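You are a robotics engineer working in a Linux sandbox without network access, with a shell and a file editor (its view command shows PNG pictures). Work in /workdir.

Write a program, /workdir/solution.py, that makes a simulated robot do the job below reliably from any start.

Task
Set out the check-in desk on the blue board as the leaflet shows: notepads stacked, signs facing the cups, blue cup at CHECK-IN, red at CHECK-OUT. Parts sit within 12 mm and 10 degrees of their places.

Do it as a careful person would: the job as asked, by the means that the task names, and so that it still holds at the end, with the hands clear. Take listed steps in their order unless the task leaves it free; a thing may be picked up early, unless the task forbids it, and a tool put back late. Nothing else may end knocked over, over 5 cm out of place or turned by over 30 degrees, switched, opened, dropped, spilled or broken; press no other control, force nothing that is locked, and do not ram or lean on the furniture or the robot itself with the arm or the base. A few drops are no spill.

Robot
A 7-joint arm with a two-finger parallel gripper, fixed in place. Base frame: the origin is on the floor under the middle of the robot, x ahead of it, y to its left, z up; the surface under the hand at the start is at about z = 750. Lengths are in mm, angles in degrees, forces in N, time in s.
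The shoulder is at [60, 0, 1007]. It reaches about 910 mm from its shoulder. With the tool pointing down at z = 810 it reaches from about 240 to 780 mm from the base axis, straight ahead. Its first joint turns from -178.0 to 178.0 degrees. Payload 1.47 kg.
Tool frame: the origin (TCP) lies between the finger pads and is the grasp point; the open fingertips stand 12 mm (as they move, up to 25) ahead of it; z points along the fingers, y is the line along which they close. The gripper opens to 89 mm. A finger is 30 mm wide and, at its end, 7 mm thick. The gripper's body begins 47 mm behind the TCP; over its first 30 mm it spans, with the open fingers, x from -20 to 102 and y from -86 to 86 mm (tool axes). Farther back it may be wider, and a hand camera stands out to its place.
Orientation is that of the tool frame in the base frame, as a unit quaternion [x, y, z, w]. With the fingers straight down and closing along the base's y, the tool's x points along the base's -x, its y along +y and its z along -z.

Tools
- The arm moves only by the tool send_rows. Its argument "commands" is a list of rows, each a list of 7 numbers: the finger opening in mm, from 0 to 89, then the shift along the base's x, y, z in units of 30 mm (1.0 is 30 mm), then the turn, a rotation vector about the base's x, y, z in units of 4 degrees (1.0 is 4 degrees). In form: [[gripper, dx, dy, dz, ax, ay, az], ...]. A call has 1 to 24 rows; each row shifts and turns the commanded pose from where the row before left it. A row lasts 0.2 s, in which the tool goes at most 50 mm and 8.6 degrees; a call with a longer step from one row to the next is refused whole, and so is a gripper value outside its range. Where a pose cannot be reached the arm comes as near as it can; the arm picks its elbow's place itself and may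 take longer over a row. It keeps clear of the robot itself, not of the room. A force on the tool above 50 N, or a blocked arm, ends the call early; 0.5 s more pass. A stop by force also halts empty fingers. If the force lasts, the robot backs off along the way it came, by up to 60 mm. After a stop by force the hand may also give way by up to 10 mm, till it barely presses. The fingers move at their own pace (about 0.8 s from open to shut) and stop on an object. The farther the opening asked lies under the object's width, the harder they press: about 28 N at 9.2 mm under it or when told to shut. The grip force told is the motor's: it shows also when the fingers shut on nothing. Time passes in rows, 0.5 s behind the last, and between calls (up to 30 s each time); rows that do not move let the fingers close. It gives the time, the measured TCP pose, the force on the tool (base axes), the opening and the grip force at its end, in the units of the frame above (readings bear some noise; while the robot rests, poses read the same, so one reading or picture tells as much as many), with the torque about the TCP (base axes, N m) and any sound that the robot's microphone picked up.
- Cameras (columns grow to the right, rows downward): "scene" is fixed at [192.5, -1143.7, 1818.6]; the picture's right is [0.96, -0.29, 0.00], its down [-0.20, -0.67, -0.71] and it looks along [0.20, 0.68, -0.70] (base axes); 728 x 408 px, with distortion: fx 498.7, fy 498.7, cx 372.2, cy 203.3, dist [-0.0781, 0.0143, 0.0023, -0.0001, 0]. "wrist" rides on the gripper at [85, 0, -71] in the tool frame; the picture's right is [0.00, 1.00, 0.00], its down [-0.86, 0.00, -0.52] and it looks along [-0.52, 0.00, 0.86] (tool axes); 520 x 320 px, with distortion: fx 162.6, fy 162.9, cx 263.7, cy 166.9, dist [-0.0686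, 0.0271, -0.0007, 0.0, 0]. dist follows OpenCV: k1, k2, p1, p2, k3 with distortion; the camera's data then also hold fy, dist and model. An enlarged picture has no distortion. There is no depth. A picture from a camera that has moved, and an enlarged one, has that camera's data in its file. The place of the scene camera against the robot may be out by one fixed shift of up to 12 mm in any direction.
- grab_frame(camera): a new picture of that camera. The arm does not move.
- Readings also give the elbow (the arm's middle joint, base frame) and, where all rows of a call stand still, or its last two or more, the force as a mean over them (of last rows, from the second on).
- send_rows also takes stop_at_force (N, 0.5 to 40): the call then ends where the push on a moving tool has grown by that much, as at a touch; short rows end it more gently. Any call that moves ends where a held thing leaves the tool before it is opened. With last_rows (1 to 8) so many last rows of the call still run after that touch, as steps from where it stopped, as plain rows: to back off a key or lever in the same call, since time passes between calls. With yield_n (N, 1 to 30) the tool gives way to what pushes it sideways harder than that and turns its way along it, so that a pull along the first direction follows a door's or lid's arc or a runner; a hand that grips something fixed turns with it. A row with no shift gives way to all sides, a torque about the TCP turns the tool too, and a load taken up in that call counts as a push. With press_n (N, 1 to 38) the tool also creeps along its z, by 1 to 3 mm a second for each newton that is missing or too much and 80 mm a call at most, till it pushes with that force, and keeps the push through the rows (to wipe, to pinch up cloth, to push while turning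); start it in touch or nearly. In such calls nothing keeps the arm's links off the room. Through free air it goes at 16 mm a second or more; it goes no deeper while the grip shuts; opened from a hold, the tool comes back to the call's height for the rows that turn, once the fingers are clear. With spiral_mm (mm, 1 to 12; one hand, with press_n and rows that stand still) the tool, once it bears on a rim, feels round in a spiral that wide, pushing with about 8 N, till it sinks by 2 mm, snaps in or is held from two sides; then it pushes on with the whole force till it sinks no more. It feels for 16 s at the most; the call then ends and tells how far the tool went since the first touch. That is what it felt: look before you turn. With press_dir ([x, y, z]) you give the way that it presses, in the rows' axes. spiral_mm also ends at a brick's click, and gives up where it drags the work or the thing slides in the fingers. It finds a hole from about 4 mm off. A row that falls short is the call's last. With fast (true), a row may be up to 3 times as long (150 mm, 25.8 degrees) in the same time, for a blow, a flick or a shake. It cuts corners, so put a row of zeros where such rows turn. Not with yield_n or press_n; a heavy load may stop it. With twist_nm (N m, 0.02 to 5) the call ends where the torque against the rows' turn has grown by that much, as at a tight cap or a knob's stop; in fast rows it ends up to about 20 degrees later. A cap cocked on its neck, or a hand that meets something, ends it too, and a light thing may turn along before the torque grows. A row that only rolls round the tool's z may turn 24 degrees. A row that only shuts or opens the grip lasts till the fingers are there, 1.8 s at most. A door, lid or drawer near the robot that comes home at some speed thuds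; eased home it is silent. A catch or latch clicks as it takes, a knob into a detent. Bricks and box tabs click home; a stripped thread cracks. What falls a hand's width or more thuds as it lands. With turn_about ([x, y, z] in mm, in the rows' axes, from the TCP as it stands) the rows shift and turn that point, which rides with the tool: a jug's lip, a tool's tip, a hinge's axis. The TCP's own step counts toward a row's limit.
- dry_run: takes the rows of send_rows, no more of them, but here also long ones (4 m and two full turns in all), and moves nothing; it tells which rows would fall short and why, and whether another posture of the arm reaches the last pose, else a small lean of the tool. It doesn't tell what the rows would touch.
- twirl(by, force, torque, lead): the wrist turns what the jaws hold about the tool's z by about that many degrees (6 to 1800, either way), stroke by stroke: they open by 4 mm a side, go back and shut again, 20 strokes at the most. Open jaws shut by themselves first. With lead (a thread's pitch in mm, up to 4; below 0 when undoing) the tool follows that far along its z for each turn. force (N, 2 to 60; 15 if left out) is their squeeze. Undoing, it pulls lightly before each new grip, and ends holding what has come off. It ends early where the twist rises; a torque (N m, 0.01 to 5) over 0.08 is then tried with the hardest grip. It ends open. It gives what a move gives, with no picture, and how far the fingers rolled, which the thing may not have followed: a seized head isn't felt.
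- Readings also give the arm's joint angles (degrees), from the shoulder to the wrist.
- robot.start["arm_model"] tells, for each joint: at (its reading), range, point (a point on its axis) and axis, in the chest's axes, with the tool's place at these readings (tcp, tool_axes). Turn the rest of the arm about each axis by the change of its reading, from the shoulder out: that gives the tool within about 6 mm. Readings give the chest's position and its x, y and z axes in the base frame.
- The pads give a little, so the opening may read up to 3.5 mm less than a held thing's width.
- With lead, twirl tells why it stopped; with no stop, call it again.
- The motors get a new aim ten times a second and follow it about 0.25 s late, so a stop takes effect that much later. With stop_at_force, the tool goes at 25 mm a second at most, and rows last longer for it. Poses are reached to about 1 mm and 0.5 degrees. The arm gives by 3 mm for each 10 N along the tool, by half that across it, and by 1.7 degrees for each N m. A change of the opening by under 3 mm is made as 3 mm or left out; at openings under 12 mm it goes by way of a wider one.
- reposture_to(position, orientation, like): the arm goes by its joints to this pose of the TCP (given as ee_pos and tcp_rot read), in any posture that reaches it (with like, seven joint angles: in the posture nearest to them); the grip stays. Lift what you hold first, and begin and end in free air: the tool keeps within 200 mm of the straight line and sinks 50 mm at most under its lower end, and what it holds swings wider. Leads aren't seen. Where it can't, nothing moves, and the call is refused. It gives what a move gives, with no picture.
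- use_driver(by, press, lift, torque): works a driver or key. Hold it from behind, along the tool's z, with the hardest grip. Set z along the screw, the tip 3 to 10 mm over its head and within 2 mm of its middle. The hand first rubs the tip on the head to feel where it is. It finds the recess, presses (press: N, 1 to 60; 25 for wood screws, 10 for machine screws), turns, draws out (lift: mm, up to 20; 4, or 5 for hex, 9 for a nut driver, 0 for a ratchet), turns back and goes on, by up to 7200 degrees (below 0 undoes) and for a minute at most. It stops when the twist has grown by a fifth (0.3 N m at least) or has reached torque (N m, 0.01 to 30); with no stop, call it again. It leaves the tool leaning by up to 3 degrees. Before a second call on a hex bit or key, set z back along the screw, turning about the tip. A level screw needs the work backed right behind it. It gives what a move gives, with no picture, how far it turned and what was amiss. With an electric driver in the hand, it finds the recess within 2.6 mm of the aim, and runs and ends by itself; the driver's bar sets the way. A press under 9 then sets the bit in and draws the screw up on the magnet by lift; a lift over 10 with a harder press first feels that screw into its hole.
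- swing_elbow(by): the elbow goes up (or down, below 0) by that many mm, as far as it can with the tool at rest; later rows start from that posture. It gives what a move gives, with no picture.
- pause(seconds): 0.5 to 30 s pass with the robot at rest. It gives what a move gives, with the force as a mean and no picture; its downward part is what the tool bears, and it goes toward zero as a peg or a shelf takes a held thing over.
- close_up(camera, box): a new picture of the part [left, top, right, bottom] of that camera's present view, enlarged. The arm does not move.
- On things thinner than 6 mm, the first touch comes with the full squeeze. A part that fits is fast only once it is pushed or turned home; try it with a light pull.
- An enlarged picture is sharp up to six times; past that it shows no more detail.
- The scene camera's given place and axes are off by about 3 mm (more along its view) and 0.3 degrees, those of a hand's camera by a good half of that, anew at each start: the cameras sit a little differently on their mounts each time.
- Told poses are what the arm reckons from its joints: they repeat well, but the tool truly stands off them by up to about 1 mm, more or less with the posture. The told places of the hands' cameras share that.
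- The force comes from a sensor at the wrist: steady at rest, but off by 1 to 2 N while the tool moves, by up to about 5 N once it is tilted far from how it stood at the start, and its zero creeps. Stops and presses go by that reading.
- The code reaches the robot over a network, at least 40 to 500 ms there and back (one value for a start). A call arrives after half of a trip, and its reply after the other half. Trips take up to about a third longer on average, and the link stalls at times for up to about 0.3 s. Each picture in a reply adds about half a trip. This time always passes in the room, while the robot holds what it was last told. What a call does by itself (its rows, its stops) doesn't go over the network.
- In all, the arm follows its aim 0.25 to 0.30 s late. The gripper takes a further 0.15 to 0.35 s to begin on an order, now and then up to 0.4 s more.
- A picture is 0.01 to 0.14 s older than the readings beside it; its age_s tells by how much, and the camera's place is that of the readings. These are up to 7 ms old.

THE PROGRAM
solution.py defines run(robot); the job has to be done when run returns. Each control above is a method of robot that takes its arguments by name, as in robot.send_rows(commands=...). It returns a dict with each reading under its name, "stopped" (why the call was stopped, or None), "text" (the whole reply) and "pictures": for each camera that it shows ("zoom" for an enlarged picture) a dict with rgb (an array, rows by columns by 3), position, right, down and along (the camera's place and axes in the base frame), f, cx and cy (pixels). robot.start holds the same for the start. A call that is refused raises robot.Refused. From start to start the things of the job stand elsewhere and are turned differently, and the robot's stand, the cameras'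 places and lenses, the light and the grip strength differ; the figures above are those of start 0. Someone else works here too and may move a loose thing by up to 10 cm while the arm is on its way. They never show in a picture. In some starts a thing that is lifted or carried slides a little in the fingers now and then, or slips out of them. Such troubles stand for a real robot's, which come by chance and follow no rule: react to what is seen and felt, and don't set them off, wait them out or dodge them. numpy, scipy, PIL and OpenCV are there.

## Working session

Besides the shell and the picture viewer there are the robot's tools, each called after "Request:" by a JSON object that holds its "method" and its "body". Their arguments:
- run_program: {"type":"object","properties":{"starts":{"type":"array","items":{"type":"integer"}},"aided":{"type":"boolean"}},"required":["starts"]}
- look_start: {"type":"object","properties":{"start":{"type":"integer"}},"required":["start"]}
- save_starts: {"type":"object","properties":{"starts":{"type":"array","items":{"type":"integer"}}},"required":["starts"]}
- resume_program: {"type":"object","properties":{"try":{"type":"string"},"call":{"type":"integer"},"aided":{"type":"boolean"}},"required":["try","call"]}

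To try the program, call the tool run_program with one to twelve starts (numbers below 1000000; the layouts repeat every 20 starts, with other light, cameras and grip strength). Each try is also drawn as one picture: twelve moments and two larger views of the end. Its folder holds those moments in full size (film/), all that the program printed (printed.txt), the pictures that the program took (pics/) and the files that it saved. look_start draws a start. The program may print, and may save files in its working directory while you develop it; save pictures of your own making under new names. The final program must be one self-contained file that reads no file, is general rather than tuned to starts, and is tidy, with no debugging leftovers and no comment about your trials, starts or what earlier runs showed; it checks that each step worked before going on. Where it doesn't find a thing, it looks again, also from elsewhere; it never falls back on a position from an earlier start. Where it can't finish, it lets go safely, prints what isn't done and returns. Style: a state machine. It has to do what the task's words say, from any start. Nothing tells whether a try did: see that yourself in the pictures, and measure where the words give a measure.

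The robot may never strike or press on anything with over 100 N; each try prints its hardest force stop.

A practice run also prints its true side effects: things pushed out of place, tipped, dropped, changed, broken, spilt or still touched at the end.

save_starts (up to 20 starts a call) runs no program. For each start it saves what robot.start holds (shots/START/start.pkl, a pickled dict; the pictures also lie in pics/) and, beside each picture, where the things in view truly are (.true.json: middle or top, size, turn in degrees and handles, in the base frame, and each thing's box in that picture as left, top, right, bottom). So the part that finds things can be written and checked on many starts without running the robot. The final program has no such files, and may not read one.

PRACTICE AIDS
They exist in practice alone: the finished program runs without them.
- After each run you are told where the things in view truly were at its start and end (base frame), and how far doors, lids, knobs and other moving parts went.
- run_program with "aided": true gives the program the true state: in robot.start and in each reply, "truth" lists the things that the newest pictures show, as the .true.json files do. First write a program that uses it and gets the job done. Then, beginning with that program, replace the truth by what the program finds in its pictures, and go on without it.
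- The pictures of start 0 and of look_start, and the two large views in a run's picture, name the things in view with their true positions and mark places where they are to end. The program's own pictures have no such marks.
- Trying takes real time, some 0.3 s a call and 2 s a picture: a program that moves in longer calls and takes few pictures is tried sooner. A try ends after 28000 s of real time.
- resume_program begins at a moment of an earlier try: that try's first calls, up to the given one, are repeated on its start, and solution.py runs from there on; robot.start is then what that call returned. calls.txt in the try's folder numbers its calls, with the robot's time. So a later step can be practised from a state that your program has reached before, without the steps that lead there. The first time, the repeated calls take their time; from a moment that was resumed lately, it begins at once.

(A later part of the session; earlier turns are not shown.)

```bash
cd /workdir && cat src/g_job.py
```

```text
# --------------------------------------------------------------------------
# Taking pictures
# --------------------------------------------------------------------------

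# Bearing and radius round the shoulder, height, lean and roll of the tool.
SURVEY = [(25, 290, 1010, 0, -135), (-40, 290, 1010, 0, 135), (-50, 400, 1060, 30, 0),
          (-8, 560, 1050, 15, 0), (-8, 400, 1070, 35, 0), (40, 400, 1060, 30, 0)]
SECOND_SURVEY = [(60, 380, 1100, 25, 0), (15, 490, 1080, 25, 0), (-30, 490, 1080, 25, 0),
                 (-70, 380, 1100, 25, 0), (-15, 270, 1060, 0, 135)]


class Eyes:
    def __init__(self, robot, arm):
        self.robot, self.arm = robot, arm
        self.cameras = {name: Camera(np.eye(4), np.ones(3, np.float32)) for name in MOUNT_PLAY}
        self.whole = {name: View(robot.start["pictures"][name], camera, []) for name, camera in self.cameras.items()}
        self.mount = inverse(arm.pose) @ self.whole["wrist"].told

    def enlarged(self, name, low, high):
        picture = self.robot.close_up(camera=name, box=np.r_[low, high].tolist())["pictures"]["zoom"]
        bodies = [apply(self.arm.pose, body) for body in hand_bodies(self.arm.width)]
        if name == "scene":
            bodies += arm_bodies(self.arm.model, self.arm.joints)
        return View(picture, self.cameras[name], bodies)

    def view_of(self, name, points):
        """An enlarged picture that takes in the points."""
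        whole = self.whole[name]
        frame = self.arm.pose @ self.mount if name == "wrist" else whole.told
        pixels = np.clip(whole.project(points, frame @ whole.camera.correction), 0, whole.size)
        low, high = pixels.min(0), pixels.max(0)
        half = np.clip(((high - low) / whole.size).max(), 1 / 6, 1) * whole.size / 2
        middle = np.clip((low + high) / 2, half, whole.size - half)
        return self.enlarged(name, middle - half, middle + half)

    def view_round(self, name, points, margin):
        """An enlarged picture of the points and of the desk round them."""
        return self.view_of(name, np.vstack([points + offset for offset in ring(margin, 0)[:-1:9]]))

    def close_look(self, look, frame):
        return [self.view_round(name, apply(frame, np.vstack([piece.corners for piece in look])), 18) for name in self.cameras]

    def sweep(self):
        """What the hand's camera sees beyond the fingers, in three enlarged pictures."""
        size = self.whole["wrist"].size
        return [self.enlarged("wrist", size * (left, 0.08), size * (left + 0.54, 0.62)) for left in (0, 0.23, 0.46)]

    def overview(self):
        return self.view_of("scene", np.array(list(itertools.product((200, 820), (-680, 520), (TABLE, TABLE + 100)))))


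# --------------------------------------------------------------------------
# The job
# --------------------------------------------------------------------------

MAX_TRIES, MAX_SEARCHES, MAX_TROUBLES = 10, 12, 30


class State(Enum):
    SURVEY, CHOOSE, SEARCH, APPROACH, TAKE, CARRY, SET_DOWN, PUSH, VERIFY, RECOVER, INSPECT, FINISH, END = range(13)


class Job:
    """Each state is the method of its name, and returns the next state."""

    def __init__(self, robot):
        self.robot = robot
        self.arm = Arm(robot)
        self.eyes = Eyes(robot, self.arm)
        self.planner = Planner(self.arm.model)
        self.desk = self.part = self.plan = None
        self.holding = False
        self.inspected = False
        self.way_back = []     # frames that lead the empty hand out from among the parts
        self.troubles = 0

    def run(self):
        state = State.SURVEY
        while state is not State.END:
            DBG("STATE", state.name, self.part and self.part.name, self.arm.reading["time"])
            try:
                state = getattr(self, state.name.lower())()
            except (Trouble, self.robot.Refused) as trouble:
                print(f"{state.name.lower()}: {trouble}")
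                self.troubles += 1
                state = State.RECOVER if self.troubles < MAX_TROUBLES else State.END if state is State.FINISH else State.FINISH
        self.report()

    # Moves

    def go(self, goal, step=25.0, swing=5.0, **guard):
        stopped = self.arm.move(goal, step, swing, **guard)
        if stopped or self.arm.misses(goal):
            raise Trouble(stopped or "a pose is out of reach")

    def rise(self, height):
        """Goes straight up till the hand is over the height, or as far as the arm reaches."""
        lowest = apply(self.arm.pose, hand_points(self.arm.width)[:, :3])[:, 2].min()
        for rise in np.arange(height - lowest, 0, -20):
            goal = shift(0, 0, rise) @ self.arm.pose
            if self.arm.model.solve(goal, [self.arm.joints], 15)[1][0] < 2:
                return self.go(goal, 35)

    def route_to(self, goal, posture):
        obstacles = self.desk.obstacles() if self.desk else [("table", shift(0, 0, TABLE + 120))]
        return self.planner.route(self.arm.pose, self.arm.joints, goal, posture, hand_points(self.arm.opening), obstacles)

    def travel(self, goal, posture):
        """Takes the empty hand to a frame in a given posture."""
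        arm, route = self.arm, self.route_to(goal, posture)
        if route is None:
            raise Trouble("there is no free way")
        rise, postures, _ = route
        if rise:
            self.go(shift(0, 0, rise) @ arm.pose, 40)
        for last in postures:
            for q in np.linspace(arm.joints, last, int(np.abs(last - arm.joints).max() / 60) + 2)[1:]:
                frames = arm.model.forward(np.linspace(arm.joints, q, 16)[1:])[0]
                try:
                    stopped = arm.reposture(frames[-1], q)
                except self.robot.Refused:
                    stopped = arm.follow(frames)
                if stopped:
                    raise Trouble(stopped)
        self.go(goal, 30)

    def reach(self, goal):
        posture, _ = self.planner.best_posture([goal], self.desk.obstacles() if self.desk else [])
        if posture is None:
            raise Trouble("a pose is out of reach")
        self.travel(goal, posture)

    # Looking

    def look_from(self, viewpoints):
        self.rise(TABLE + 150)
        views = []
        for bearing, radius, height, lean, roll in viewpoints:
            self.reach(flat(*self.arm.model.shoulder[:2], height, bearing) @ shift(radius) @ leaning(0, lean, roll))
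            views += self.eyes.sweep()
        return views + [self.eyes.overview()]

    def look_round(self, point):
        """Views of a spot from above and from three sides, as far as the arm gets there."""
        self.rise(TABLE + 150)
        point, views = np.r_[point[:2], TABLE + 30], []
        for side, leans in ((-70, (35, 20)), (0, (40, 25)), (70, (35, 20)), (0, (0, 12))):
            goals = [shift(*point) @ leaning(self.arm.model.bearing(point) + side / share, lean) @ shift(-35, 0, -240)
                     for share in (1, 2) for lean in leans]
            for goal in goals:
                posture, strain = self.planner.best_posture([goal], self.desk.obstacles())
                gap = clearance(self.desk.obstacles() + ROBOT, goal, hand_points(self.arm.opening))[0]
                if strain < 30 and gap > 30 and self.route_to(goal, posture):
                    self.travel(goal, posture)
                    views.append(self.eyes.view_round("wrist", point, 210))
                    break
        return views + [self.eyes.view_round("scene", point, 250)]

    def confirm(self, part, within=15.0):
        """Looks at the part from where the hand is, and tells whether it is about where it should be.

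        Less will do where an earlier doubt about this very spot has proved groundless."""
        sighting = self.desk.sight(part, self.eyes.close_look(self.desk.look(part), part.frame), part.frame, 10)
        DBG("  confirm", part.name, sighting.frame, round(sighting.edges, 2), round(sighting.colours, 2), round(sighting.coverage, 2), np.round(part.offset(sighting.frame), 1))
        if sighting.score < CONVINCING / np.sqrt(1 + len(part.failures())) or part.offset(sighting.frame)[0] > within:
            return False
        self.desk.note(part, sighting.frame)
        return True

    def grips(self):
        """Whether the readings tell of the planned part between the fingers; a soft cup may take a moment to settle."""
        low, high = self.plan.grasp.width
        for _ in range(3):
            self.arm.rest()
            if low < self.arm.width < high and self.arm.reading["gripper_force"] > 0.6:
                return True
        return False

    # States

    def survey(self):
        views = []
        for viewpoints in (SURVEY, SECOND_SURVEY):
            views += self.look_from(viewpoints)
            board = find_board(views, self.eyes.cameras)
            if board is not None:
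                self.desk = Desk(board)
                self.desk.find(views)
                return State.CHOOSE
        return State.FINISH

    def choose(self):
        desk = self.desk
        if any(not part.located and part.searches < MAX_SEARCHES for part in desk.parts):
            return State.SEARCH
        for part in desk.parts:
            if part.located and not desk.is_placed(part) and desk.has_base(part):
                part = desk.blocker(part) or part
                if part.tries < MAX_TRIES:
                    self.part, self.inspected = part, False
                    part.tries += 1
                    return State.APPROACH
        return State.FINISH if self.inspected else State.INSPECT

    def search(self):
        """Looks round the spot where a part went missing, and at its neighbours; then over the whole desk."""
        desk, views = self.desk, []
        missing = [part for part in desk.parts if not part.located and part.searches < MAX_SEARCHES]
        for part in missing:
            part.searches += 1
        lost = self.part if self.part in missing else missing[0]
        if lost.frame is not None:
            views += self.look_round(lost.frame[:3, 3])
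            neighbours = [part for part in desk.parts if part.located and not desk.is_covered(part)
                          and np.linalg.norm((part.frame - lost.frame)[:2, 3]) < 170]
            for part in neighbours:
                part.located = False
            missing += neighbours
            desk.find(views)
        for viewpoints in (SURVEY, SECOND_SURVEY):
            if not all(part.located for part in missing):
                views += self.look_from(viewpoints)
                desk.find(views)
        for part in missing:
            part.searches += 0 if part.located else MAX_SEARCHES // 2
        return State.CHOOSE

    def approach(self):
        desk, part = self.desk, self.part
        self.plan = self.planner.next_move(desk, part)
        if self.plan is None:
            part.tries += MAX_TRIES // 3
            raise Trouble(f"there is no way to take the {part.name}")
        self.arm.grip(self.plan.grasp.opening)
        self.travel(part.frame @ self.plan.grasp.way_in[0], self.plan.posture)
        if not self.confirm(part):
            raise Trouble(f"the {part.name} has moved")
        return State.TAKE

    def take(self):
        part, grasp = self.part, self.plan.grasp
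        self.way_back = [part.frame @ grasp.way_in[0]]
        self.go(self.way_back[0])
        self.go(part.frame @ grasp.way_in[1], 10, stop_at_force=6)
        if not self.confirm(part, 5):
            raise Trouble(f"the {part.name} has moved")
        for T in grasp.way_in[1:]:
            self.way_back.insert(0, self.arm.pose)
            self.go(part.frame @ T, 4, 2)
        self.arm.grip(grasp.squeeze)
        if not self.grips():
            raise Trouble(f"the fingers did not get the {part.name}")
        self.holding = part.taken = True
        self.desk.nested &= part is not self.desk.red
        return State.CARRY

    def carry(self):
        desk, part, grasp = self.desk, self.part, self.plan.grasp
        self.way_back = []
        self.go(shift(0, 0, 15) @ self.arm.pose, 5)
        way = self.planner.lowest_carry(self.arm.pose, self.arm.joints, self.plan.goal @ grasp.landing, part.kind, grasp,
                                        desk.obstacles(desk.moving_with(part)))
        if way is None:
            raise Trouble("there is no free way")
        stopped = self.arm.follow(way)
        if not self.grips() or self.arm.misses(way[-1], 30):
            raise Trouble(stopped or f"the {part.name} did not come along")
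        return State.SET_DOWN

    def set_down(self):
        desk, part, grasp = self.desk, self.part, self.plan.grasp
        goal = self.plan.goal
        landing = goal @ grasp.landing
        if self.arm.pose[2, 3] > landing[2, 3] + 35:
            self.arm.move(shift(0, 0, 35) @ landing, 15)
        if not self.grips():
            raise Trouble(f"the {part.name} has slipped out")
        self.arm.move(shift(0, 0, -1) @ landing, 5, stop_at_force=3)
        if self.arm.misses(landing, 15 if part.kind == "cup" else 30):
            raise Trouble(f"the {part.name} touched down too early")
        self.arm.grip(grasp.release)
        self.holding = False
        desk.note(part, goal)
        self.way_back = [goal @ T for T in grasp.way_out]
        self.back_out(5 if part.kind == "notepad" else 15)
        return State.PUSH if part.kind == "notepad" else State.VERIFY

    def back_out(self, step):
        while self.way_back:
            self.go(self.way_back.pop(0), step, 2.5)

    def push(self):
        """Slides a notepad home against the rack's back with both fingertips, which also squares it."""
        part, opening = self.part, 70
        home = part.place @ shift(-PAD_DEPTH / 2 - FINGER_WIDTH / 2, 0, fingertip(opening) - 3) @ leaning(0, 0)
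        start = part.place @ shift(-OVERHANG[part.name] - 12) @ inverse(part.place) @ home
        self.reach(shift(0, 0, 100) @ start)
        self.arm.grip(opening)
        self.way_back = [shift(0, 0, 100) @ start]
        self.go(shift(0, 0, 25) @ start)
        self.go(start, 10, stop_at_force=5)
        self.arm.move(blend(start, home, 1.1), 4, stop_at_force=4)
        self.way_back = [blend(self.arm.pose, start, 0.3), shift(0, 0, 100) @ blend(self.arm.pose, start, 0.3)]
        self.back_out(20)
        return State.VERIFY

    def verify(self):
        self.plan = None
        if not self.confirm(self.part):
            self.desk.doubt(self.part)
        return State.CHOOSE

    def recover(self):
        if self.desk is None:
            return State.SURVEY
        if self.plan:
            self.part.failed += ((self.part.frame, self.part.frame @ self.plan.grasp.hold),)
        if self.holding:
            self.let_go()
        elif self.way_back and self.plan:
            self.arm.grip(self.plan.grasp.opening)
        self.plan = None
        if self.part:
            self.desk.doubt(self.part)
        self.back_out(10)
        return State.CHOOSE

    def let_go(self):
        """Ends a carry that has failed: notes where the part fell, or puts it back."""
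        part, grasp = self.part, self.plan.grasp
        self.holding = False
        if self.grips():
            origin = part.frame @ grasp.way_in[-1]
            self.arm.move(shift(0, 0, 25) @ self.arm.pose, 10)
            way = self.planner.carry(self.arm.pose, origin, load_points(part.kind, grasp), self.desk.obstacles(self.desk.moving_with(part)))
            if way is not None and not self.arm.follow(way):
                self.arm.move(shift(0, 0, -1) @ origin, 5, stop_at_force=3)
                self.way_back = [part.frame @ T for T in grasp.way_in[-2::-1]]
            else:
                self.arm.move(shift(0, 0, TABLE - self.arm.pose[2, 3]) @ self.arm.pose, 5, stop_at_force=3)
        if not self.way_back:
            fallen = self.arm.pose @ inverse(grasp.hold)
            self.desk.note(part, flat(*fallen[:2, 3], self.desk.levels(part.kind, fallen[:3, 3]).min(), yaw_of(fallen)))
        self.arm.grip(grasp.opening)

    def inspect(self):
        self.part = None
        views = self.look_from(SURVEY[::-1])
        for part in [part for part in self.desk.parts if not self.desk.is_covered(part)]:
            part.located = False
        self.desk.find(views)
        self.inspected = True
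        return State.CHOOSE

    def finish(self):
        if self.holding:
            self.let_go()
        self.back_out(10)
        self.rise(TABLE + 200)
        return State.END

    def report(self):
        if self.desk is None:
            print("Nothing is done: the board was not found.")
            return
        undone = [part.name for part in self.desk.parts if not self.desk.is_placed(part, 3.5)]
        print("Not in place: " + ", ".join(undone) + "." if undone else "The desk is set out.")


def run(robot):
    Job(robot).run()
```

```bash
cd /workdir && cat src/f_desk.py; cat dev/harness.py dev/drop.py dev/drop_3.py dev/x4.py
```

```text
# --------------------------------------------------------------------------
# What is where on the desk
# --------------------------------------------------------------------------

CONVINCING, SURE = 0.3, 0.45
RESTS = {"notepad": PAD_REST, "sign": SIGN_REST}
LEVELS = {"notepad": (PAD_REST, 0, RAIL_HEIGHT, RAIL_HEIGHT + PAD_THICKNESS), "sign": (SIGN_REST, 0)}
BEARERS = {"notepad": ("notepad rest", "rack", "notepad"), "cup": ("holder", "cup")}
TILTS = {"round": [(0, pitch) for pitch in (0, 25, 50, 75, 95, 180)],   # roll and pitch in which fallen parts are looked for
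         "eraser": list(itertools.product(range(-90, 91, 30), (-20, 0, 20))),
         "sign": list(itertools.product((-12, 0, 12), range(-50, 51, 25))),
         "notepad": list(itertools.product((-12, 0, 12), repeat=2))}
SLIDES = {"sign": [(0, y) for y in (-50, -25, 25, 50)], "eraser": [(-20, 0), (20, 0)]}   # lengthwise, where edges tell little
GOES_ON = {"upper notepad": "lower notepad", "blue cup": "CHECK-IN holder", "red cup": "CHECK-OUT holder"}


@dataclass(eq=False)
class Part:
    name: str
    kind: str
    place: np.ndarray          # the frame that the leaflet gives it
    origin: np.ndarray = None  # where it was first found
    frame: np.ndarray = None   # where it was last known to be
    located: bool = False      # whether that is believed to hold now
    taken: bool = False        # whether it has been in the hand
    searches: int = 0
    tries: int = 0
    failed: tuple = ()         # its frame and the tool's in each try that went wrong

    @property
    def fallen(self):
        return self.frame is not None and bool(tilt_of(self.frame) > 3)

    def failures(self):
        """The tool's frames in the tries that failed with the part where it is now."""
        return [tool for frame, tool in self.failed if self.offset(frame)[0] < 15]

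    def offset(self, frame):
        """Its distance and its angle from a frame."""
        move, spin = difference(frame, self.frame)
        if self.kind in ROUND:
            return np.linalg.norm(move), tilt_of(inverse(frame) @ self.frame)
        return np.linalg.norm(move), np.linalg.norm(spin)

    def is_home(self, slack=0.0):
        """Whether it was at its place when last seen, with room to spare for errors of sight."""
        if self.frame is None:
            return False
        x, y, z = (self.frame - self.place)[:3, 3]
        return max(np.hypot(x, y), abs(z)) < 8.5 + slack and self.offset(self.place)[1] < 6.5 + slack


class Desk:
    def __init__(self, board):
        self.board = board
        self.parts = [Part(name, kind, board @ shift(*place)) for name, kind, place in LEAFLET]
        self.fixtures = [("table", shift(0, 0, TABLE)), ("board", board), ("rack", board)]
        self.blue, self.red = self.part("blue cup"), self.part("red cup")
        self.nested = False

    def part(self, name):
        return next((part for part in self.parts if part.name == name), None)

    def moving_with(self, part):
        return [self.blue, self.red] if self.nested and part is self.blue else [part]

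    def look(self, part):
        if part.kind == "cup" and self.nested:
            return LOOKS["nested " + part.name]
        return LOOKS[part.name if part.name in LOOKS else part.kind]

    def note(self, part, frame):
        part.frame, part.located = frame, True
        if part.kind == "cup" and self.nested:
            other, rise = (self.red, NESTING) if part is self.blue else (self.blue, -NESTING)
            other.frame, other.located = frame @ shift(0, 0, rise), True
        if part.origin is None:
            part.origin = frame
        if not part.taken and part.kind in RESTS and frame[2, 3] > TABLE + RESTS[part.kind] - 5:
            rest = part.kind + " rest"
            if not any(kind == rest and np.linalg.norm((T - frame)[:3, 3]) < 10 for kind, T in self.fixtures):
                self.fixtures.append((rest, frame))

    def doubt(self, part):
        for doubted in [self.blue, self.red] if part.kind == "cup" else [part]:
            doubted.located = False

    def target(self, part):
        """Where to set the part down: a cup goes where its holder truly stands."""
        if part.kind == "cup":
            return flat(*self.part(GOES_ON[part.name]).frame[:2, 3], part.place[2, 3], yaw_of(part.place))
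        return part.place

    def spare_spots(self, part):
        """A few frames, far from other things, at which a part can be stood up."""
        spots = [other.origin[:3, 3] for other in self.parts if other.origin is not None and other.origin[2, 3] < TABLE + 3]
        spots += list(apply(self.board, list(itertools.product((-120, -50, 20), range(-200, 201, 100), [0]))))
        things = [o for o in self.obstacles(self.moving_with(part)) if o[0] not in GROUND]
        frames = [flat(*spot, yaw) for spot in spots for yaw in ([0] if part.kind in ROUND else range(0, 360, 45))]
        gaps = clearance(things, frames, hull_points(part.kind))
        return [frames[i] for i in np.argsort(-gaps)[:6 if part.kind in ROUND else 40] if gaps[i] > 20]

    def is_placed(self, part, slack=0.0):
        return part.located and part.is_home(slack) and not (part is self.red and self.nested)

    def has_base(self, part):
        return part.name not in GOES_ON or self.is_placed(self.part(GOES_ON[part.name]), 2)

    def blocker(self, part):
        """A stray part that is in the way at this one's place, or None."""
        hull = apply(part.place, hull_points(part.kind)[:, :3])
        strays = [other for other in self.parts if other.located and not other.is_home(2) and other not in self.moving_with(part)]
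        return next((other for other in strays if distance([(other.kind, other.frame)], hull).min() < 3), None)

    def is_ready_for(self, part):
        return self.has_base(part) and self.blocker(part) is None

    def is_covered(self, part):
        """Whether the part that belongs on this one lay on it when last seen."""
        return any(GOES_ON.get(other.name) == part.name and other.frame is not None and part.frame is not None
                   and np.linalg.norm((other.frame - part.frame)[:3, 3]) < 15 for other in self.parts)

    def obstacles(self, without=()):
        """The parts, the fixtures, and the room behind them all that is left to the leaflet."""
        back = max([320] + [apply(inverse(self.board), part.origin[:3, 3])[0] + 45 for part in self.parts
                            if part.kind in ROUND and part.origin is not None])
        return (self.fixtures + [("screen", self.board @ shift(back, 0, -BOARD_THICKNESS) @ turn("y", 27))]
                + [(part.kind, part.frame) for part in self.parts if part.frame is not None and part not in without])

    def around(self, part, frame):
        """The obstacles to the hand while it has the part in this frame; not what bears the part or lies in it."""
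        hull = apply(frame, hull_points(part.kind)[:, :3])
        return [o for o in self.obstacles([part]) if o[0] not in BEARERS.get(part.kind, ()) or distance([o], hull).min() > 8]

    def in_front_of(self, part):
        """The pieces of other parts that may hide this one."""
        return [(piece, other.frame) for other in self.parts for piece in self.look(other)
                if other.located and other is not part and other.kind != "pot"
                and not (self.nested and other.kind == part.kind == "cup")]

    def levels(self, kind, point):
        """The heights at which a part of this kind can stand over a point."""
        on_board = (np.abs(apply(inverse(self.board), point)[:2]) < (200, 270)).all()
        in_holder = kind == "cup" and any(part.kind == "holder" and part.located and np.linalg.norm(part.frame[:2, 3] - point[:2]) < 15
                                          for part in self.parts)
        pads = [part.frame[2, 3] + PAD_THICKNESS for part in self.parts if part.kind == "notepad" != kind and part.located
                and (np.abs(apply(inverse(part.frame), point)[:2]) < (PAD_DEPTH / 2, PAD_WIDTH / 2)).all()]
        ground = max(pads, default=TABLE + BOARD_THICKNESS * on_board + HOLDER_FLOOR * in_holder)
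        return ground + np.array(LEVELS.get(kind, [0]))

    def is_vacant(self, part, frame):
        """Whether no other part stands where this one would. A cup may stand in a holder, a notepad lie on the other."""
        core = apply(frame, middle_of(self.look(part)))
        for other in self.parts:
            if other is part or not other.located or {other.kind, part.kind} == {"cup", "holder"}:
                continue
            if other.kind == part.kind == "notepad":
                if (np.abs(frame - other.frame)[:3, 3] < (40, 40, 4)).all():
                    return False
            elif distance([(other.kind, other.frame)], core) < 3:
                return False
        return True

    def sight(self, part, views, frame, reach=12, play=None):
        tilted = tilt_of(frame) > 3
        swing = reach if play is LOOSE else 7 if tilted or part.kind not in ROUND else 0
        return fit(views, self.look(part), frame, reach, swing, self.in_front_of(part), play or (PROPPED if tilted else SEATED))

    def pin_down(self, part, views, guess):
        """The best sighting near a rough guess, standing level on what is there."""
        rough = self.sight(part, views, guess, play=LEVEL).frame
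        levels = self.levels(part.kind, rough[:3, 3])
        best = self.sight(part, views, flat(*rough[:2, 3], levels[np.abs(levels - rough[2, 3]).argmin()], yaw_of(rough)), 8)
        if part.kind == "sign" and best.score > CONVINCING / 3:
            along = [self.sight(part, views, best.frame @ shift(0, y)) for y in (-40, -20, 20, 40)]
            best = max([best] + along, key=lambda sighting: sighting.score)
        return best

    def guesses(self, part, volume, poses, count, contrast=0.0):
        places = itertools.islice(volume.places(self.look(part), poses, contrast), 300)
        return list(itertools.islice((T for T in places if self.is_vacant(part, T)), count))

    def search_standing(self, part, views, volume):
        """Sightings of a part that stands anywhere on the desk."""
        headings = [0] if part.kind in ROUND else range(0, 360, 10)
        poses = [flat(0, 0, TABLE + 2 + level, yaw) for level in LEVELS.get(part.kind, [0])[:2] for yaw in headings]
        found = []
        for guess in self.guesses(part, volume, poses, 25):
            found.append(self.pin_down(part, views, guess))
            if len(found) >= 5 and any(s.score > SURE and self.is_vacant(part, s.frame) for s in found):
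                break
        return found

    def search_fallen(self, part, views):
        """Sightings of a part that lies in any way, and on anything, near where it was last."""
        look, poses = self.look(part), []
        for heading, (roll, pitch) in itertools.product(range(0, 360, 15), TILTS.get(part.kind, TILTS["round"])):
            if pitch % 180 or heading == 0 or part.kind not in ROUND:
                T = resting(look, turn("z", heading) @ turn("x", roll) @ turn("y", pitch))
                poses += [shift(0, 0, TABLE + level) @ T for level in (3, 22, 41)]
        frames = self.guesses(part, ColourVolume(views, part.frame[:2, 3] - 220, part.frame[:2, 3] + 220), poses, 30, 0.2)
        for reach, kept, slides in ((16, 8, []), (12, 3, SLIDES.get(part.kind, [])), (10, 3, []), (6, 1, [])):
            sightings = [self.sight(part, views, T, reach, LOOSE) for T in frames]
            sightings = sorted((s for s in sightings if self.is_vacant(part, s.frame)), key=lambda s: -s.score)[:kept]
            DBG("  fallen", part.name, [(round(s.edges, 2), round(s.colours, 2), round(tilt_of(s.frame))) for s in sightings])
            frames = [s.frame @ shift(*slide) for s in sightings for slide in [(0, 0)] + slides]
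        level = [self.pin_down(part, views, flat(*s.frame[:3, 3], yaw_of(s.frame))) for s in sightings if tilt_of(s.frame) < 10]
        return level + [replace(s, edges=0.9 * s.edges) for s in sightings]

    def locate(self, part, searches, needed):
        """Tries one search after another till one is sure, and notes the best sighting if it scores as needed."""
        found = []
        for search in searches:
            for nested in (True, False) if part is self.blue and not self.red.located else (self.nested and part.kind != "cup",):
                self.nested = nested
                found += [(s, nested) for s in search(part) if s.coverage > 1.4 and self.is_vacant(part, s.frame)]
            if any(s.score > SURE for s, _ in found):
                break
        best, self.nested = max(found, key=lambda pair: pair[0].score, default=(None, self.nested))
        DBG("  found?", part.name, len(searches), best and (best.frame[:3, 3].round(1), round(yaw_of(best.frame), 1), round(best.edges, 2), round(best.colours, 2), round(best.coverage, 1), round(tilt_of(best.frame)), self.nested))
        if best and best.score > needed:
            self.note(part, best.frame)

    def find(self, views):
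        """Looks for the parts that are not located: where they were, then standing anywhere, then fallen."""
        volume = cache(lambda: ColourVolume(views, *WORK_AREA))
        searches = [lambda part: [] if part.frame is None else [self.sight(part, views, part.frame)],
                    lambda part: self.search_standing(part, views, volume()),
                    lambda part: [] if part.frame is None else self.search_fallen(part, views)]
        if not (self.red.located and self.blue.located):
            self.doubt(self.blue)
        for count in (1, 3):
            for part in self.parts:
                if not part.located:
                    self.locate(part, searches[:count], CONVINCING if count > 1 or part.is_home() else SURE)


# ---- development harness (never in the final file) ----
import pickle,traceback,time as _time
np.set_printoptions(suppress=True,linewidth=220)
TNAME={'pen pot':'mesh pen pot','eraser':'whiteboard eraser','lower notepad':'yellow notepad','upper notepad':'yellow notepad','CHECK-IN sign':'check-in sign','CHECK-OUT sign':'check-out sign','CHECK-IN holder':'cup holder','CHECK-OUT holder':'cup holder','blue cup':'blue paper cup','red cup':'red paper cup','hand gel':'hand gel'}
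H=dict(truth=[],log=[],job=None,state='X x')
def true_error(name,T):
    c=[t for ts in H['truth'][-20:][::-1] for t in ts if t['name']==TNAME[name]]
    if not c: return ''
    newest=[t for ts in H['truth'][-2:] for t in ts if t['name']==TNAME[name]]
    c=newest if newest and (name[-3:] not in('pad','der') or len({str(t['centre']) for t in newest})>1) else c
    t=min(c,key=lambda t:np.linalg.norm(np.r_[t['centre'][:2],t['foot_top_z'][0]]-T[:3,3]))
    yaw=0 if name[-3:] in('pot','der','cup','gel') else wrap(yaw_of(T)-t['yaw']-90*(name!='eraser'))
    return f"ERR {np.r_[T[:3,3]-np.r_[t['centre'][:2],t['foot_top_z'][0]],yaw].round(1)}"+(f" tilt {t['tilt']}" if t['tilt'] else '')
def DBG(*a):
    if a[0]=='STATE':
        H['state']=f'{a[1]} {a[2]}';j=H['job']
        if j.desk and a[1] in('SEARCH','APPROACH'):
            with open('desks.pkl','ab') as f: pickle.dump(dict(tag=H['state'],n=H.get('n'),nested=j.desk.nested,fixtures=j.desk.fixtures,parts=[dict(p.__dict__) for p in j.desk.parts],q=j.arm.joints,tool=j.arm.pose),f)
    if a[0]=='  confirm': a=a[:2]+(a[2][:3,3].round(1),)+a[3:]+(H['state'].split()[0],true_error(a[1],a[2]))
    if a[0]=='  found?' and a[3]: a=a+(true_error(a[1],flat(*a[3][0],a[3][1])),)
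    print(' '.join(str(x) for x in a).replace('np.float64','').replace('array',''))
def keep(e):
    with open('stream.pkl','ab') as f: pickle.dump(e,f)
class Proxy:
    def __init__(s,r): s.r=r;s.start=r.start;s.Refused=r.Refused
    def __getattr__(s,k):
        def f(**kw):
            out=(k=='send_rows' and 'SABOTAGE' in globals() and SABOTAGE(s.r,kw)) or getattr(s.r,k)(**kw)
            if k=='close_up':
                a=H['job'].arm;H['truth']=H['truth'][-30:]+[out.get('truth',[])];H['n']=H.get('n',0)+1
                keep(dict(tag=H['state'],pic=out['pictures']['zoom'],truth=out.get('truth',[]),tool=a.pose,q=a.joints,width=a.width,time=a.reading['time'],cam=kw['camera']))
            return out
        return f
def run(robot):
    t0=_time.process_time();job=H['job']=Job(Proxy(robot))
    if 'PREPARE' in globals(): PREPARE(job)
    try: job.run()
    except Exception: print(traceback.format_exc())
    pickle.dump(dict(board=job.desk and job.desk.board,cams={k:(c.correction,c.white) for k,c in job.eyes.cameras.items()}),open('log.pkl','wb'))
    print('cpu',round(_time.process_time()-t0),'pictures',H.get('n'),'time',job.arm.reading['time'],'MB',__import__('resource').getrusage(0).ru_maxrss//1000)
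    print(' '*2600)

# ---- practice only: let parts go during their first carry ----
DROP=dict(done=set(),left=None)
def PREPARE(job):
    rng=DROP['rng']=np.random.default_rng(int(job.robot.start['pictures']['scene']['rgb'].sum())%100000)
    DROP['names']=CHOOSE_DROPS(rng)
def SABOTAGE(robot,kw):
    job=H['job'];part=job.part
    if not H['state'].startswith('CARRY') or part.name not in DROP['names'] or part.fallen or np.linalg.norm((part.frame-job.plan.goal)[:2,3])<150: return None
    rows=kw['commands']
    if DROP['left'] is None:
        if len(rows)<6 or max(abs(r[1])+abs(r[2]) for r in rows)<0.01: return None
        DROP['left']=int(DROP['rng'].uniform(0.1,0.9)*H['waylen'])
    if DROP['left']>=len(rows)-1 and len(rows)==24: DROP['left']=max(DROP['left']-24,0);return None
    k=min(DROP['left'],len(rows)-2);DROP['left']=None;DROP['names'].remove(part.name)
    w=min(89,job.arm.width+(14 if part.kind!='notepad' else 40))
    k=min(k,19);rows=[r if i<k else [w]+r[1:] for i,r in enumerate(rows[:k+3])]
    out=robot.send_rows(commands=rows+[[w,0,0,0,0,0,0]]*2)
    if part.kind in('notepad','sign'):
        a=Rotation.from_quat(out['tcp_rot']).as_matrix()[:,2]*-0.7
        out=robot.send_rows(commands=[[w,*a.tolist(),0,0,0]]*2)
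    robot.pause(seconds=2)
    tr=[t for c in('wrist','scene') for t in robot.grab_frame(camera=c).get('truth',[]) if t['name']==TNAME[part.name] or(part.name=='blue cup' and t['name']=='red paper cup')]
    out=dict(robot.send_rows(commands=[[job.arm.opening,0,0,0,0,0,0]]*4))
    print('DROPPED',part.name,out['ee_pos'],{str((t['name'][:3],t['centre'],t['tilt'],t['foot_top_z'])) for t in tr if np.linalg.norm(np.subtract(t['centre'],out['ee_pos'])[:2])<300})
    out['stopped']='let go on purpose';return out
_lc=Planner.lowest_carry
def _lc2(*a):
    w=_lc(*a);H['waylen']=len(w) if w else 0;return w
Planner.lowest_carry=_lc2
def CHOOSE_DROPS(rng): return list(rng.choice([n for n,k,_ in LEAFLET if k!='notepad'],3,replace=False))

def run(robot):
    def show(tag):
        for cam in('scene','wrist'):
            o=robot.grab_frame(camera=cam)
            print(tag,cam,o['ee_pos'],o['tcp_rot'],o['width'],o['contact_force'],o['wrist_torque'],[(t['name'][:8],t['centre'],t['yaw'],t['tilt'],t['foot_top_z']) for t in o['truth'] if t['name'] in('yellow notepad','desk board')])
        robot.close_up(camera='scene',box=[200,60,480,220])
    show('now');robot.pause(seconds=3);show('later')
```

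```bash
cd /workdir && cat src/c_see.py src/d_view.py
```

```text
# --------------------------------------------------------------------------
# How the parts look
# --------------------------------------------------------------------------

STEP, DARK_LINE, BRIGHT_LINE = 0, -1, 1
UP = (0, 0, 1)


def ring(radius, z, x=0.0, y=0.0):
    a = np.radians(np.arange(0, 361, 10))
    return np.stack([x + radius * np.cos(a), y + radius * np.sin(a), np.full_like(a, z)], 1)


def oblong(x0, x1, y0, y1, z):
    return np.array([(x0, y0, z), (x1, y0, z), (x1, y1, z), (x0, y1, z), (x0, y0, z)], float)


def lathe(*profile):
    return np.vstack([ring(radius, z)[:-1] for radius, z in profile])


def extrusion(half_width, *profile):
    return np.array([(x, y, z) for x, z in profile for y in (-half_width, half_width)], float)


def strokes(starts, ends, normals, others, sort, spacing=5.0):
    """Samples along segments, as rows: point, direction, the normals on both sides, sort and length."""
    lengths = np.linalg.norm(ends - starts, axis=1)
    counts = np.ceil(lengths / spacing).astype(int)
    i = np.repeat(np.arange(len(starts)), counts)
    t = np.concatenate([(np.arange(n) + 0.5) / n for n in counts])[:, None]
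    return np.column_stack([starts[i] + t * (ends - starts)[i], (ends - starts)[i] / lengths[i, None],
                            normals[i], others[i], np.full(len(i), sort), (lengths / counts)[i]])


def mark(points, normal, sort, spacing=5.0):
    """A line on a surface; without a normal it runs round the part's axis."""
    points = np.asarray(points, float)
    normals = (points[1:] + points[:-1]) * [1, 1, 0] if normal is None else np.tile(normal, (len(points) - 1, 1))
    normals = normals / np.linalg.norm(normals, axis=1, keepdims=True)
    return strokes(points[:-1], points[1:], normals, normals, sort, spacing)


class Piece:
    """A convex piece of a part: its edges, the marks on it and the colours of spots on its faces."""

    def __init__(self, corners, paint, marks=(), outline=1.0):
        hull = ConvexHull(corners)
        self.corners = corners[hull.vertices]
        self.planes = np.unique(hull.equations.round(4), axis=0)
        normals = hull.equations[:, :3]
        face, k = np.nonzero(hull.neighbors > np.arange(len(normals))[:, None])
        other = hull.neighbors[face, k]
        starts, ends = (corners[hull.simplices[face, (k + i) % 3]] for i in (1, 2))
        bent = ((normals[face] * normals[other]).sum(1) < 0.9999) & (np.linalg.norm(ends - starts, axis=1) > 0.9)
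        self.edges = strokes(starts[bent], ends[bent], normals[face[bent]], normals[other[bent]], STEP)
        self.edges[:, 13] *= outline
        self.marks = np.vstack([np.zeros((0, 14)), *marks])
        triangles = corners[hull.simplices]
        areas = np.linalg.norm(np.cross(triangles[:, 1] - triangles[:, 0], triangles[:, 2] - triangles[:, 0]), axis=1)
        random = np.random.default_rng(0)
        chosen = random.choice(len(areas), 700, p=areas / areas.sum())
        spots = (random.dirichlet([1, 1, 1], len(chosen))[..., None] * triangles[chosen]).sum(1)
        colours = np.array([paint(*spot, *normal) or "" for spot, normal in zip(spots, normals[chosen])])
        self.spots, self.normals, self.colours = (a[colours != ""] for a in (spots, normals[chosen], colours))

    def lines(self, eye):
        """The samples of edges and marks that show from the eye."""
        def facing(rows, column):
            sight = eye - rows[:, :3]
            return (rows[:, column:column + 3] * sight).sum(1) / np.linalg.norm(sight, axis=1)

        outline = (facing(self.edges, 6) > 0) != (facing(self.edges, 9) > 0)
        return np.vstack([self.edges[outline], self.marks[facing(self.marks, 6) > 0.2]])

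    def hides(self, eye, points):
        """Which points lie behind this piece as seen from the eye."""
        height = points @ self.planes[:, :3].T + self.planes[:, 3] + 0.2
        rate = (eye - points) @ self.planes[:, :3].T + 1e-9
        crossing = -height / rate
        return np.where(rate < 0, crossing, 0).max(1, initial=0.01) < np.where(rate > 0, crossing, 1).min(1)


GLYPHS = {
    "C": [[(.92, .9), (.55, 1), (.15, .82), (0, .45), (.15, .12), (.55, 0), (1, .15)]],
    "H": [[(0, 0), (0, 1)], [(1, 0), (1, 1)], [(.1, .52), (.9, .52)]],
    "E": [[(1, 1), (0, 1), (0, 0), (1, 0)], [(.1, .52), (.8, .52)]],
    "K": [[(0, 0), (0, 1)], [(.9, 1), (.2, .52), (1, 0)]],
    "-": [[(0, .42), (1, .42)]],
    "I": [[(0, 0), (0, 1)]],
    "N": [[(0, 0), (0, 1), (1, 0), (1, 1)]],
    "O": [[(.5, 1), (.15, .85), (0, .5), (.15, .15), (.5, 0), (.85, .15), (1, .5), (.85, .85), (.5, 1)]],
    "U": [[(0, 1), (0, .3), (.2, .03), (.5, 0), (.85, .2), (1, .6), (1, 1)]],
    "T": [[(0, 1), (1, 1)], [(.5, 0), (.5, .9)]],
}


def sign_look(text, ink, spans, low, high):
    """A folded card; the letters stand between `low` and `high` on its face, each over its span."""
    face = shift(-SIGN_DEPTH / 2) @ turn("y", SIGN_LEAN)
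    front = -face[:3, 0]
    letters = [mark(apply(face, [(0, -left - u * (right - left), low + v * (high - low)) for u, v in stroke]), front, DARK_LINE, 4)
               for letter, (left, right) in zip(text, spans) for stroke in GLYPHS[letter]]

    def paint(x, y, z, nx, ny, nz):
        beyond = max(abs(z / face[2, 2] - (low + high) / 2) - (high - low) / 2, abs(y) - 70)
        return "white" if nz < 0 or beyond > 9 else ink if beyond < -2 else None

    def plate(length):
        return extrusion(SIGN_WIDTH / 2, (0, 0), (0, length), (0.7, length), (0.7, 0))

    return [Piece(apply(face, plate(SIGN_FACE)), paint, letters, outline=0.4),
            Piece(apply(shift(SIGN_DEPTH / 2) @ turn("y", -90), plate(SIGN_DEPTH)), lambda x, *spot: "white" if x > 0 else None,
                  outline=0.4)]


def cup_look(colour, foot, rim):
    """A cup, or one cup in another."""
    return [Piece(lathe((23.5, foot), (33.6, foot + 78)), lambda x, y, z, *normal: colour if foot < z < foot + 72 else None),
            Piece(lathe((35.8, foot + 78.5), (35.8, rim), (35, rim + 0.8)), lambda *spot: None,
                  [mark(ring(34.75, rim - 0.3), UP, BRIGHT_LINE), mark(ring(33.5, rim), UP, STEP)])]


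def eraser_paint(x, y, z, nx, ny, nz):
    return "dark" if (nz > 0.9 and -50 < x < -30 and 4 < abs(y) < 20) or nz < -0.9 else "red" if z > 7 and x > -22 else None


def gel_paint(x, y, z, nx, ny, nz):
    return "white" if 28 < z < 52 else "green" if 0 < z < 21 or 59 < z < 83 else None


def holder_paint(x, y, z, nx, ny, nz):
    return "dull" if nz > 0.9 else "grey" if nz > -0.9 else None


def notepad_paint(x, y, z, nx, ny, nz):
    return None if nz < 0.9 else "yellow" if y < 86 else "red" if y > 93 else None


LOOKS = {
    "pot": [Piece(lathe((39, 0), (45.5, 97), (45.5, 100)), lambda *spot: None, [mark(ring(43, 98.5), UP, DARK_LINE)], 0.5),
            Piece(lathe((38, 0), (38, 2)), lambda *spot: "black", outline=0.5)],
    "eraser": [Piece(extrusion(26, (-68, 3), (-69, 21), (-55, 33), (-25, 38), (28, 38), (69, 33), (69, 3)), eraser_paint,
                     [mark([(-26, -22, 38), (-26, 22, 38)], UP, STEP), mark([(-28, 0, 37), (-55, 0, 31)], UP, BRIGHT_LINE)])],
    "notepad": [Piece(extrusion(PAD_WIDTH / 2, *itertools.product((-PAD_DEPTH / 2, PAD_DEPTH / 2), (0, PAD_THICKNESS))), notepad_paint,
                      [mark([(-PAD_DEPTH / 2, 90, PAD_THICKNESS), (PAD_DEPTH / 2, 90, PAD_THICKNESS)], UP, STEP)])],
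    "CHECK-IN sign": sign_look("CHECK-IN", "dark ink", [(-70.5, -52), (-47.5, -32.5), (-26, -13), (-10.5, 8), (13, 27.5), (30, 40),
                                            (45.7, 45.7), (53.7, 69.3)], 17.8, 38.7),
    "CHECK-OUT sign": sign_look("CHECK-OUT", "red ink", [(-71.2, -56.7), (-52.2, -41), (-35.5, -24), (-22.5, -7), (-3, 8.5), (10.2, 19.2),
                                              (22.7, 38.7), (43, 55), (57.5, 72)], 19, 35.5),
    "holder": [Piece(lathe((27.5, 0), (30, 31)), holder_paint, [mark(ring(28.3, 31), UP, STEP)])],
    "blue cup": cup_look("blue", 0, 80),
    "red cup": cup_look("red", 0, 80),
    "nested blue cup": cup_look("blue", 0, 80 + NESTING),
    "nested red cup": cup_look("blue", -NESTING, 80),
    "gel": [Piece(lathe((19, 0), (20.5, 3), (20.5, 73), (18.5, 79), (12, 86)), gel_paint,
                  [mark(ring(20.7, z), None, STEP) for z in (24.5, 55)]),
            Piece(lathe((12.3, 86), (12.3, 104)), lambda x, y, z, *normal: "white" if z < 104 else None,
                  [mark(ring(12, 104), UP, STEP)])],
}


# --------------------------------------------------------------------------
# Pictures
# --------------------------------------------------------------------------


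def small_move(change):
    """The frame for a shift (mm) and a rotation vector (degrees)."""
    T = shift(*change[:3])
    T[:3, :3] = Rotation.from_rotvec(change[3:], degrees=True).as_matrix()
    return T


def ramp(value, zero, one):
    return np.clip((value - zero) / (one - zero), 0, 1)


COLOURS = ("red", "yellow", "green", "blue", "board", "black", "dark", "grey", "dull", "white", "red ink", "dark ink")


def colour_maps(rgb):
    """How far each pixel has each of the COLOURS; the desk's top has the value 1 in the picture."""
    r, g, b = np.moveaxis(rgb, -1, 0)
    most, value = rgb.max(-1) + 0.08, rgb.mean(-1)
    blue = ramp((b - np.maximum(r, g)) / most, 0.21, 0.29)
    paper = cv2.morphologyEx(rgb, cv2.MORPH_CLOSE, np.ones((7, 7), np.uint8))
    unyellowed = np.dstack([r, g, b + 0.7 * np.clip(np.minimum(r, g) - b, 0, None)])   # the notepads tint what stands by them
    neutral, plain, grey = (ramp((image.max(-1) - image.min(-1)) / (image.max(-1) + 0.08), 0.26, 0.16)
                            for image in (rgb, paper, unyellowed))
    depth = 1 - rgb / (paper + 1e-3)
    written = ramp(depth[..., 1], 0.05, 0.16) * ramp(paper[..., 1], 0.25, 0.4) * plain * ramp(g - b, 0.1, 0.05)
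    ink = ramp(cv2.GaussianBlur(written, (0, 0), 3), 0.03, 0.2)
    lit = 0.4 + 0.6 * ramp(cv2.GaussianBlur(paper[..., 1], (0, 0), 2), 0.5, 0.65)
    depth = cv2.GaussianBlur(depth * written[..., None], (0, 0), 3)
    redness = ramp(depth[..., 0] / (depth[..., 1] + 1e-4), 0.88, 0.72)
    return np.dstack([
        ramp((r - np.maximum(g, b)) / most, 0.26, 0.42),
        ramp((np.minimum(r, g) - b) / most, 0.38, 0.55),
        ramp((g - np.maximum(r, b)) / most, 0.07, 0.18),
        blue,
        ramp((b - r) / most, 0.12, 0.22) * ramp((b - g) / most, 0.02, 0.08) * (1 - blue),
        ramp(most, 0.5, 0.36),
        ramp(value, 0.5, 0.33),
        grey * ramp(value, 0.75, 0.55) * ramp(value, 0.08, 0.24),
        neutral * ramp(value, 0.75, 0.55),
        neutral * ramp(value, 0.2, 0.4) * (1 - 0.5 * ink),
        ink * lit * redness,
        ink * lit * (1 - redness)])


@dataclass
class Camera:
    """What has been learnt about a camera: how it truly sits, and the colour that it gives to white."""
    correction: np.ndarray
    white: np.ndarray


class View:
    """A picture, with the parts of the robot that may be in the way."""

    def __init__(self, picture, camera, robot_parts):
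        self.camera, self.robot_parts = camera, robot_parts
        self.rgb = cv2.GaussianBlur(picture["rgb"].astype(np.float32), (0, 0), 0.7)
        self.size = np.array(self.rgb.shape[1::-1])
        self.told = shift(*picture["position"])
        self.told[:3, :3] = Rotation.from_matrix(np.array([picture[k] for k in ("right", "down", "along")]).T).as_matrix()
        self.focal = np.array([picture["f"], picture.get("fy", picture["f"])])
        self.centre = np.array([picture["cx"], picture["cy"]]) - 0.5
        self.distortion = picture.get("dist", np.zeros(5))

    @property
    def frame(self):
        return self.told @ self.camera.correction

    @cached_property
    def colours(self):
        return (255 * colour_maps(self.rgb / self.camera.white)).astype(np.uint8)

    @cached_property
    def contrast(self):
        return np.log(self.rgb / self.camera.white + 0.25)

    @cached_property
    def unhidden(self):
        mask = np.pad(np.ones(self.size[::-1] - 6, np.uint8), 3)
        for corners in self.robot_parts:
            if ((corners - self.told[:3, 3]) @ self.told[:3, 2] > 0).any():
                cv2.fillConvexPoly(mask, cv2.convexHull(np.clip(self.project(corners), -9000, 9000).astype(np.int32)), 0)
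        return mask > 0

    def project(self, points, frame=None):
        frame = self.frame if frame is None else frame
        local = (points - frame[:3, 3]) @ frame[:3, :3]
        depth = np.maximum(local[..., 2], 0.05 * np.abs(local[..., :2]).max(-1) + 1)
        x, y = local[..., 0] / depth, local[..., 1] / depth
        k1, k2, p1, p2, _ = self.distortion
        r2 = x * x + y * y
        gain = 1 + (k1 + k2 * np.minimum(r2, 6)) * np.minimum(r2, 6) + 2 * (p1 * y + p2 * x)
        return np.stack([x * gain + p2 * r2, y * gain + p1 * r2], -1) * self.focal + self.centre

    def index(self, points):
        """The rows and columns at which the points show."""
        pixels = np.clip(self.project(points) + 0.5, 0, self.size - 1).astype(int)
        return pixels[..., 1], pixels[..., 0]

    def shows(self, points, pieces=()):
        """Which points lie in the picture, hidden neither by the robot nor by the pieces, given with their frames."""
        shown = self.unhidden[self.index(points)]
        for piece, T in pieces:
            back = inverse(T)
            shown[shown] = ~piece.hides(apply(back, self.frame[:3, 3]), apply(back, points[shown]))
        return shown


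class Traces:
    """What one view shows across each sample of a part's lines."""
    HALF = 40

    def __init__(self, view, points, directions, sorts, lengths, reach):
        self.view, self.points, self.length = view, points, lengths.sum()
        self.pixels = view.project(points)
        along = view.project(points + directions) - self.pixels
        stretch = np.linalg.norm(along, axis=1) + 1e-6
        along /= stretch[:, None]
        self.across = along[:, ::-1] * [1, -1]
        self.scale = view.focal[0] / np.linalg.norm(points - view.frame[:3, 3], axis=1)
        self.weight = lengths * np.minimum(stretch / self.scale, 1) * np.minimum(self.scale, 1)
        self.pitch = np.clip((reach * self.scale + 4) / self.HALF, 0.35, 2.0)
        offsets = np.arange(-self.HALF, self.HALF + 1) * self.pitch[:, None]
        grid = self.pixels[:, None] + offsets[..., None] * self.across[:, None]
        gap = np.where(sorts == STEP, np.maximum(1, 0.5 * self.scale), 1.3 + 2.2 * self.scale)[:, None, None]
        left, right, back, ahead, middle = (
            cv2.remap(view.contrast, (grid + gap * side[:, None]).astype(np.float32), None, cv2.INTER_LINEAR, borderMode=cv2.BORDER_REPLICATE)
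            for side in (-self.across, self.across, -along, along, 0 * along))
        change, drift = (np.linalg.norm(d + 1.5 * (d - d.mean(-1, keepdims=True)), axis=-1) for d in (right - left, ahead - back))
        ridge = np.minimum(*(sorts[:, None] * (middle - side).mean(-1) for side in (left, right)))
        response = np.where(sorts[:, None] == STEP, change - 0.7 * drift, 3 * ridge)
        before, peak, after = response[:, :-2], response[:, 1:-1], response[:, 2:]
        is_peak = (peak > before) & (peak >= after) & (peak > 0.03)
        strength = is_peak * (1 - 0.1 / (np.maximum(peak, 0.03) + 0.07))
        place = offsets[:, 1:-1] + self.pitch[:, None] * (after - before) / np.where(is_peak, 2 * (2 * peak - before - after), np.inf)
        best = np.argsort(-strength, 1)[:, :6]
        self.strengths, self.places = (np.take_along_axis(a, best, 1) for a in (strength, place))

    def rates(self, moved_pixels):
        """How far each sample moves across its line for each of the trial moves."""
        return np.stack([((pixels - self.pixels) * self.across).sum(1) for pixels in moved_pixels], 1)


def hand_bodies(opening):
    """The fingers and the front of the palm as convex bodies in the tool frame, a little too large."""
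    tip, half = fingertip(opening), opening / 2
    knuckle_y = np.interp(opening, [4, 25, 50, 89], [54, 63, 73, 86])
    knuckle_z = np.interp(opening, [4, 25, 50, 89], [-39, -42, -52, -70])
    pad = extrusion(17, (half - 2, tip + 2), (half + 9, tip + 2), (half + 17, tip - 9), (half + 17, tip - 44), (half - 2, tip - 44))
    link = extrusion(14, (half - 2, tip - 40), (half + 24, tip - 34), (knuckle_y + 4, knuckle_z + 4), (knuckle_y + 4, knuckle_z - 20), (0, -55))
    palm = extrusion(27, (-54, -45), (54, -45), (54, -85), (-54, -85))
    return [body[:, [1, 0, 2]] * [1, side, 1] for body, side in ((pad, 1), (pad, -1), (link, 1), (link, -1), (palm, 1))]


def rod(a, b, radius):
    corners = radius * np.array([c for c in itertools.product((-1, 0, 1), repeat=3) if np.abs(c).sum() == 2]) * 0.8
    return np.vstack([a + corners, b + corners])


def arm_bodies(model, q):
    """The arm's links, the camera's bracket and the mast as convex bodies."""
    tool, points, axes = (a[0] for a in model.forward(np.array([q])))

    def knuckle(point, axis, half_width):
        return rod(point - half_width * axis, point + half_width * axis, 62)

    chain = [knuckle(model.shoulder - [0, 0, 267], axes[0], 0), knuckle(model.shoulder, axes[0], 0),
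             knuckle(model.shoulder, axes[1], 75), knuckle(points[3], axes[3], 65),
             knuckle(points[4] - 290 * axes[4], axes[3], 50), knuckle(points[4], axes[5], 40),
             knuckle(apply(tool, WRIST_IN_TOOL), axes[6], 0), knuckle(apply(tool, (0, 0, -95)), axes[6], 0)]
    return ([np.vstack(pair) for pair in zip(chain, chain[1:])]
            + [rod(apply(tool, (20, 0, -130)), apply(tool, CAMERA_IN_TOOL), 28), rod(*MAST, 32)])


def best_trial(traces, rates, trials, blur):
    """For each trial move, the share of the lines that it lays on something in the pictures."""
    total = np.zeros(len(trials))
    for trace, rate in zip(traces, rates):
        offsets = np.arange(-trace.HALF - 1, trace.HALF + 2) * trace.pitch[:, None]
        width = np.maximum(blur * trace.scale, 0.8)[:, None, None]
        table = (trace.strengths[:, None] * np.exp(-0.5 * ((offsets[..., None] - trace.places[:, None]) / width) ** 2)).max(2)
        table = (table * trace.weight[:, None]).astype(np.float32)
        index = ((rate / trace.pitch[:, None]).astype(np.float32) @ trials.T.astype(np.float32) + trace.HALF + 1.5)
        total += np.take_along_axis(table, np.clip(index, 0, 2 * trace.HALF + 2).astype(np.int32), 1).sum(0)
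    return total / sum(trace.weight.sum() for trace in traces)


def settle(traces, rates, change, spread, blurs=(2.5, 1.8, 1.2, 1.0, 1.0), known=0.0):
    """Least squares on the nearest edges. Gives the move, and the share of the lines that the pictures show."""
    strengths, places, scale, weight = (np.concatenate([getattr(trace, key) for trace in traces])
                                        for key in ("strengths", "places", "scale", "weight"))
    rates, rows = np.vstack(rates), np.arange(len(scale))
    for blur in blurs:
        width = np.maximum(blur * scale, 0.8)
        fits = strengths * np.exp(-0.5 * ((places - (rates @ change)[:, None]) / width[:, None]) ** 2)
        nearest = fits.argmax(1)
        trust = fits[rows, nearest] * weight / width ** 2 / 10
        change = np.linalg.solve((rates.T * trust) @ rates + np.diag(spread ** -2.0),
                                 (rates.T * trust) @ places[rows, nearest] - known / spread ** 2)
    return change, fits[rows, nearest] @ weight / weight.sum()


def trace_lines(view, T, lines, reach, in_front=()):
    points = apply(T, lines[:, :3])
    shown = view.shows(points, in_front)
    if shown.sum() < 4:
        return None
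    return Traces(view, points[shown], lines[shown, 3:6] @ T[:3, :3].T, lines[shown, 12], lines[shown, 13], reach)


def pose_rates(trace, T):
    """Rates for shifts along and turns about the axes of the frame T."""
    return trace.rates([trace.view.project(apply(T @ small_move(0.1 * unit) @ inverse(T), trace.points)) for unit in np.eye(6)]) * 10


def trial_moves(reach, swing, n=6):
    steps = np.linspace(-1, 1, 2 * n + 1)
    return np.array(list(itertools.product(reach * steps, reach * steps, [0], [0], [0], swing * steps if swing else [0])))


def tumble(traces, rates, reach, swing):
    """The best move in all six ways, found by drawing trials ever closer round the best so far."""
    random, best, spread = np.random.default_rng(0), np.zeros(6), np.repeat([reach, swing], 3) / 2
    for share in (1, 0.5, 0.25):
        trials = best + share * spread * np.vstack([np.zeros(6), random.normal(size=(500, 6))])
        best = trials[best_trial(traces, rates, trials, max(share * reach / 4, 1.5)).argmax()]
    return best
```

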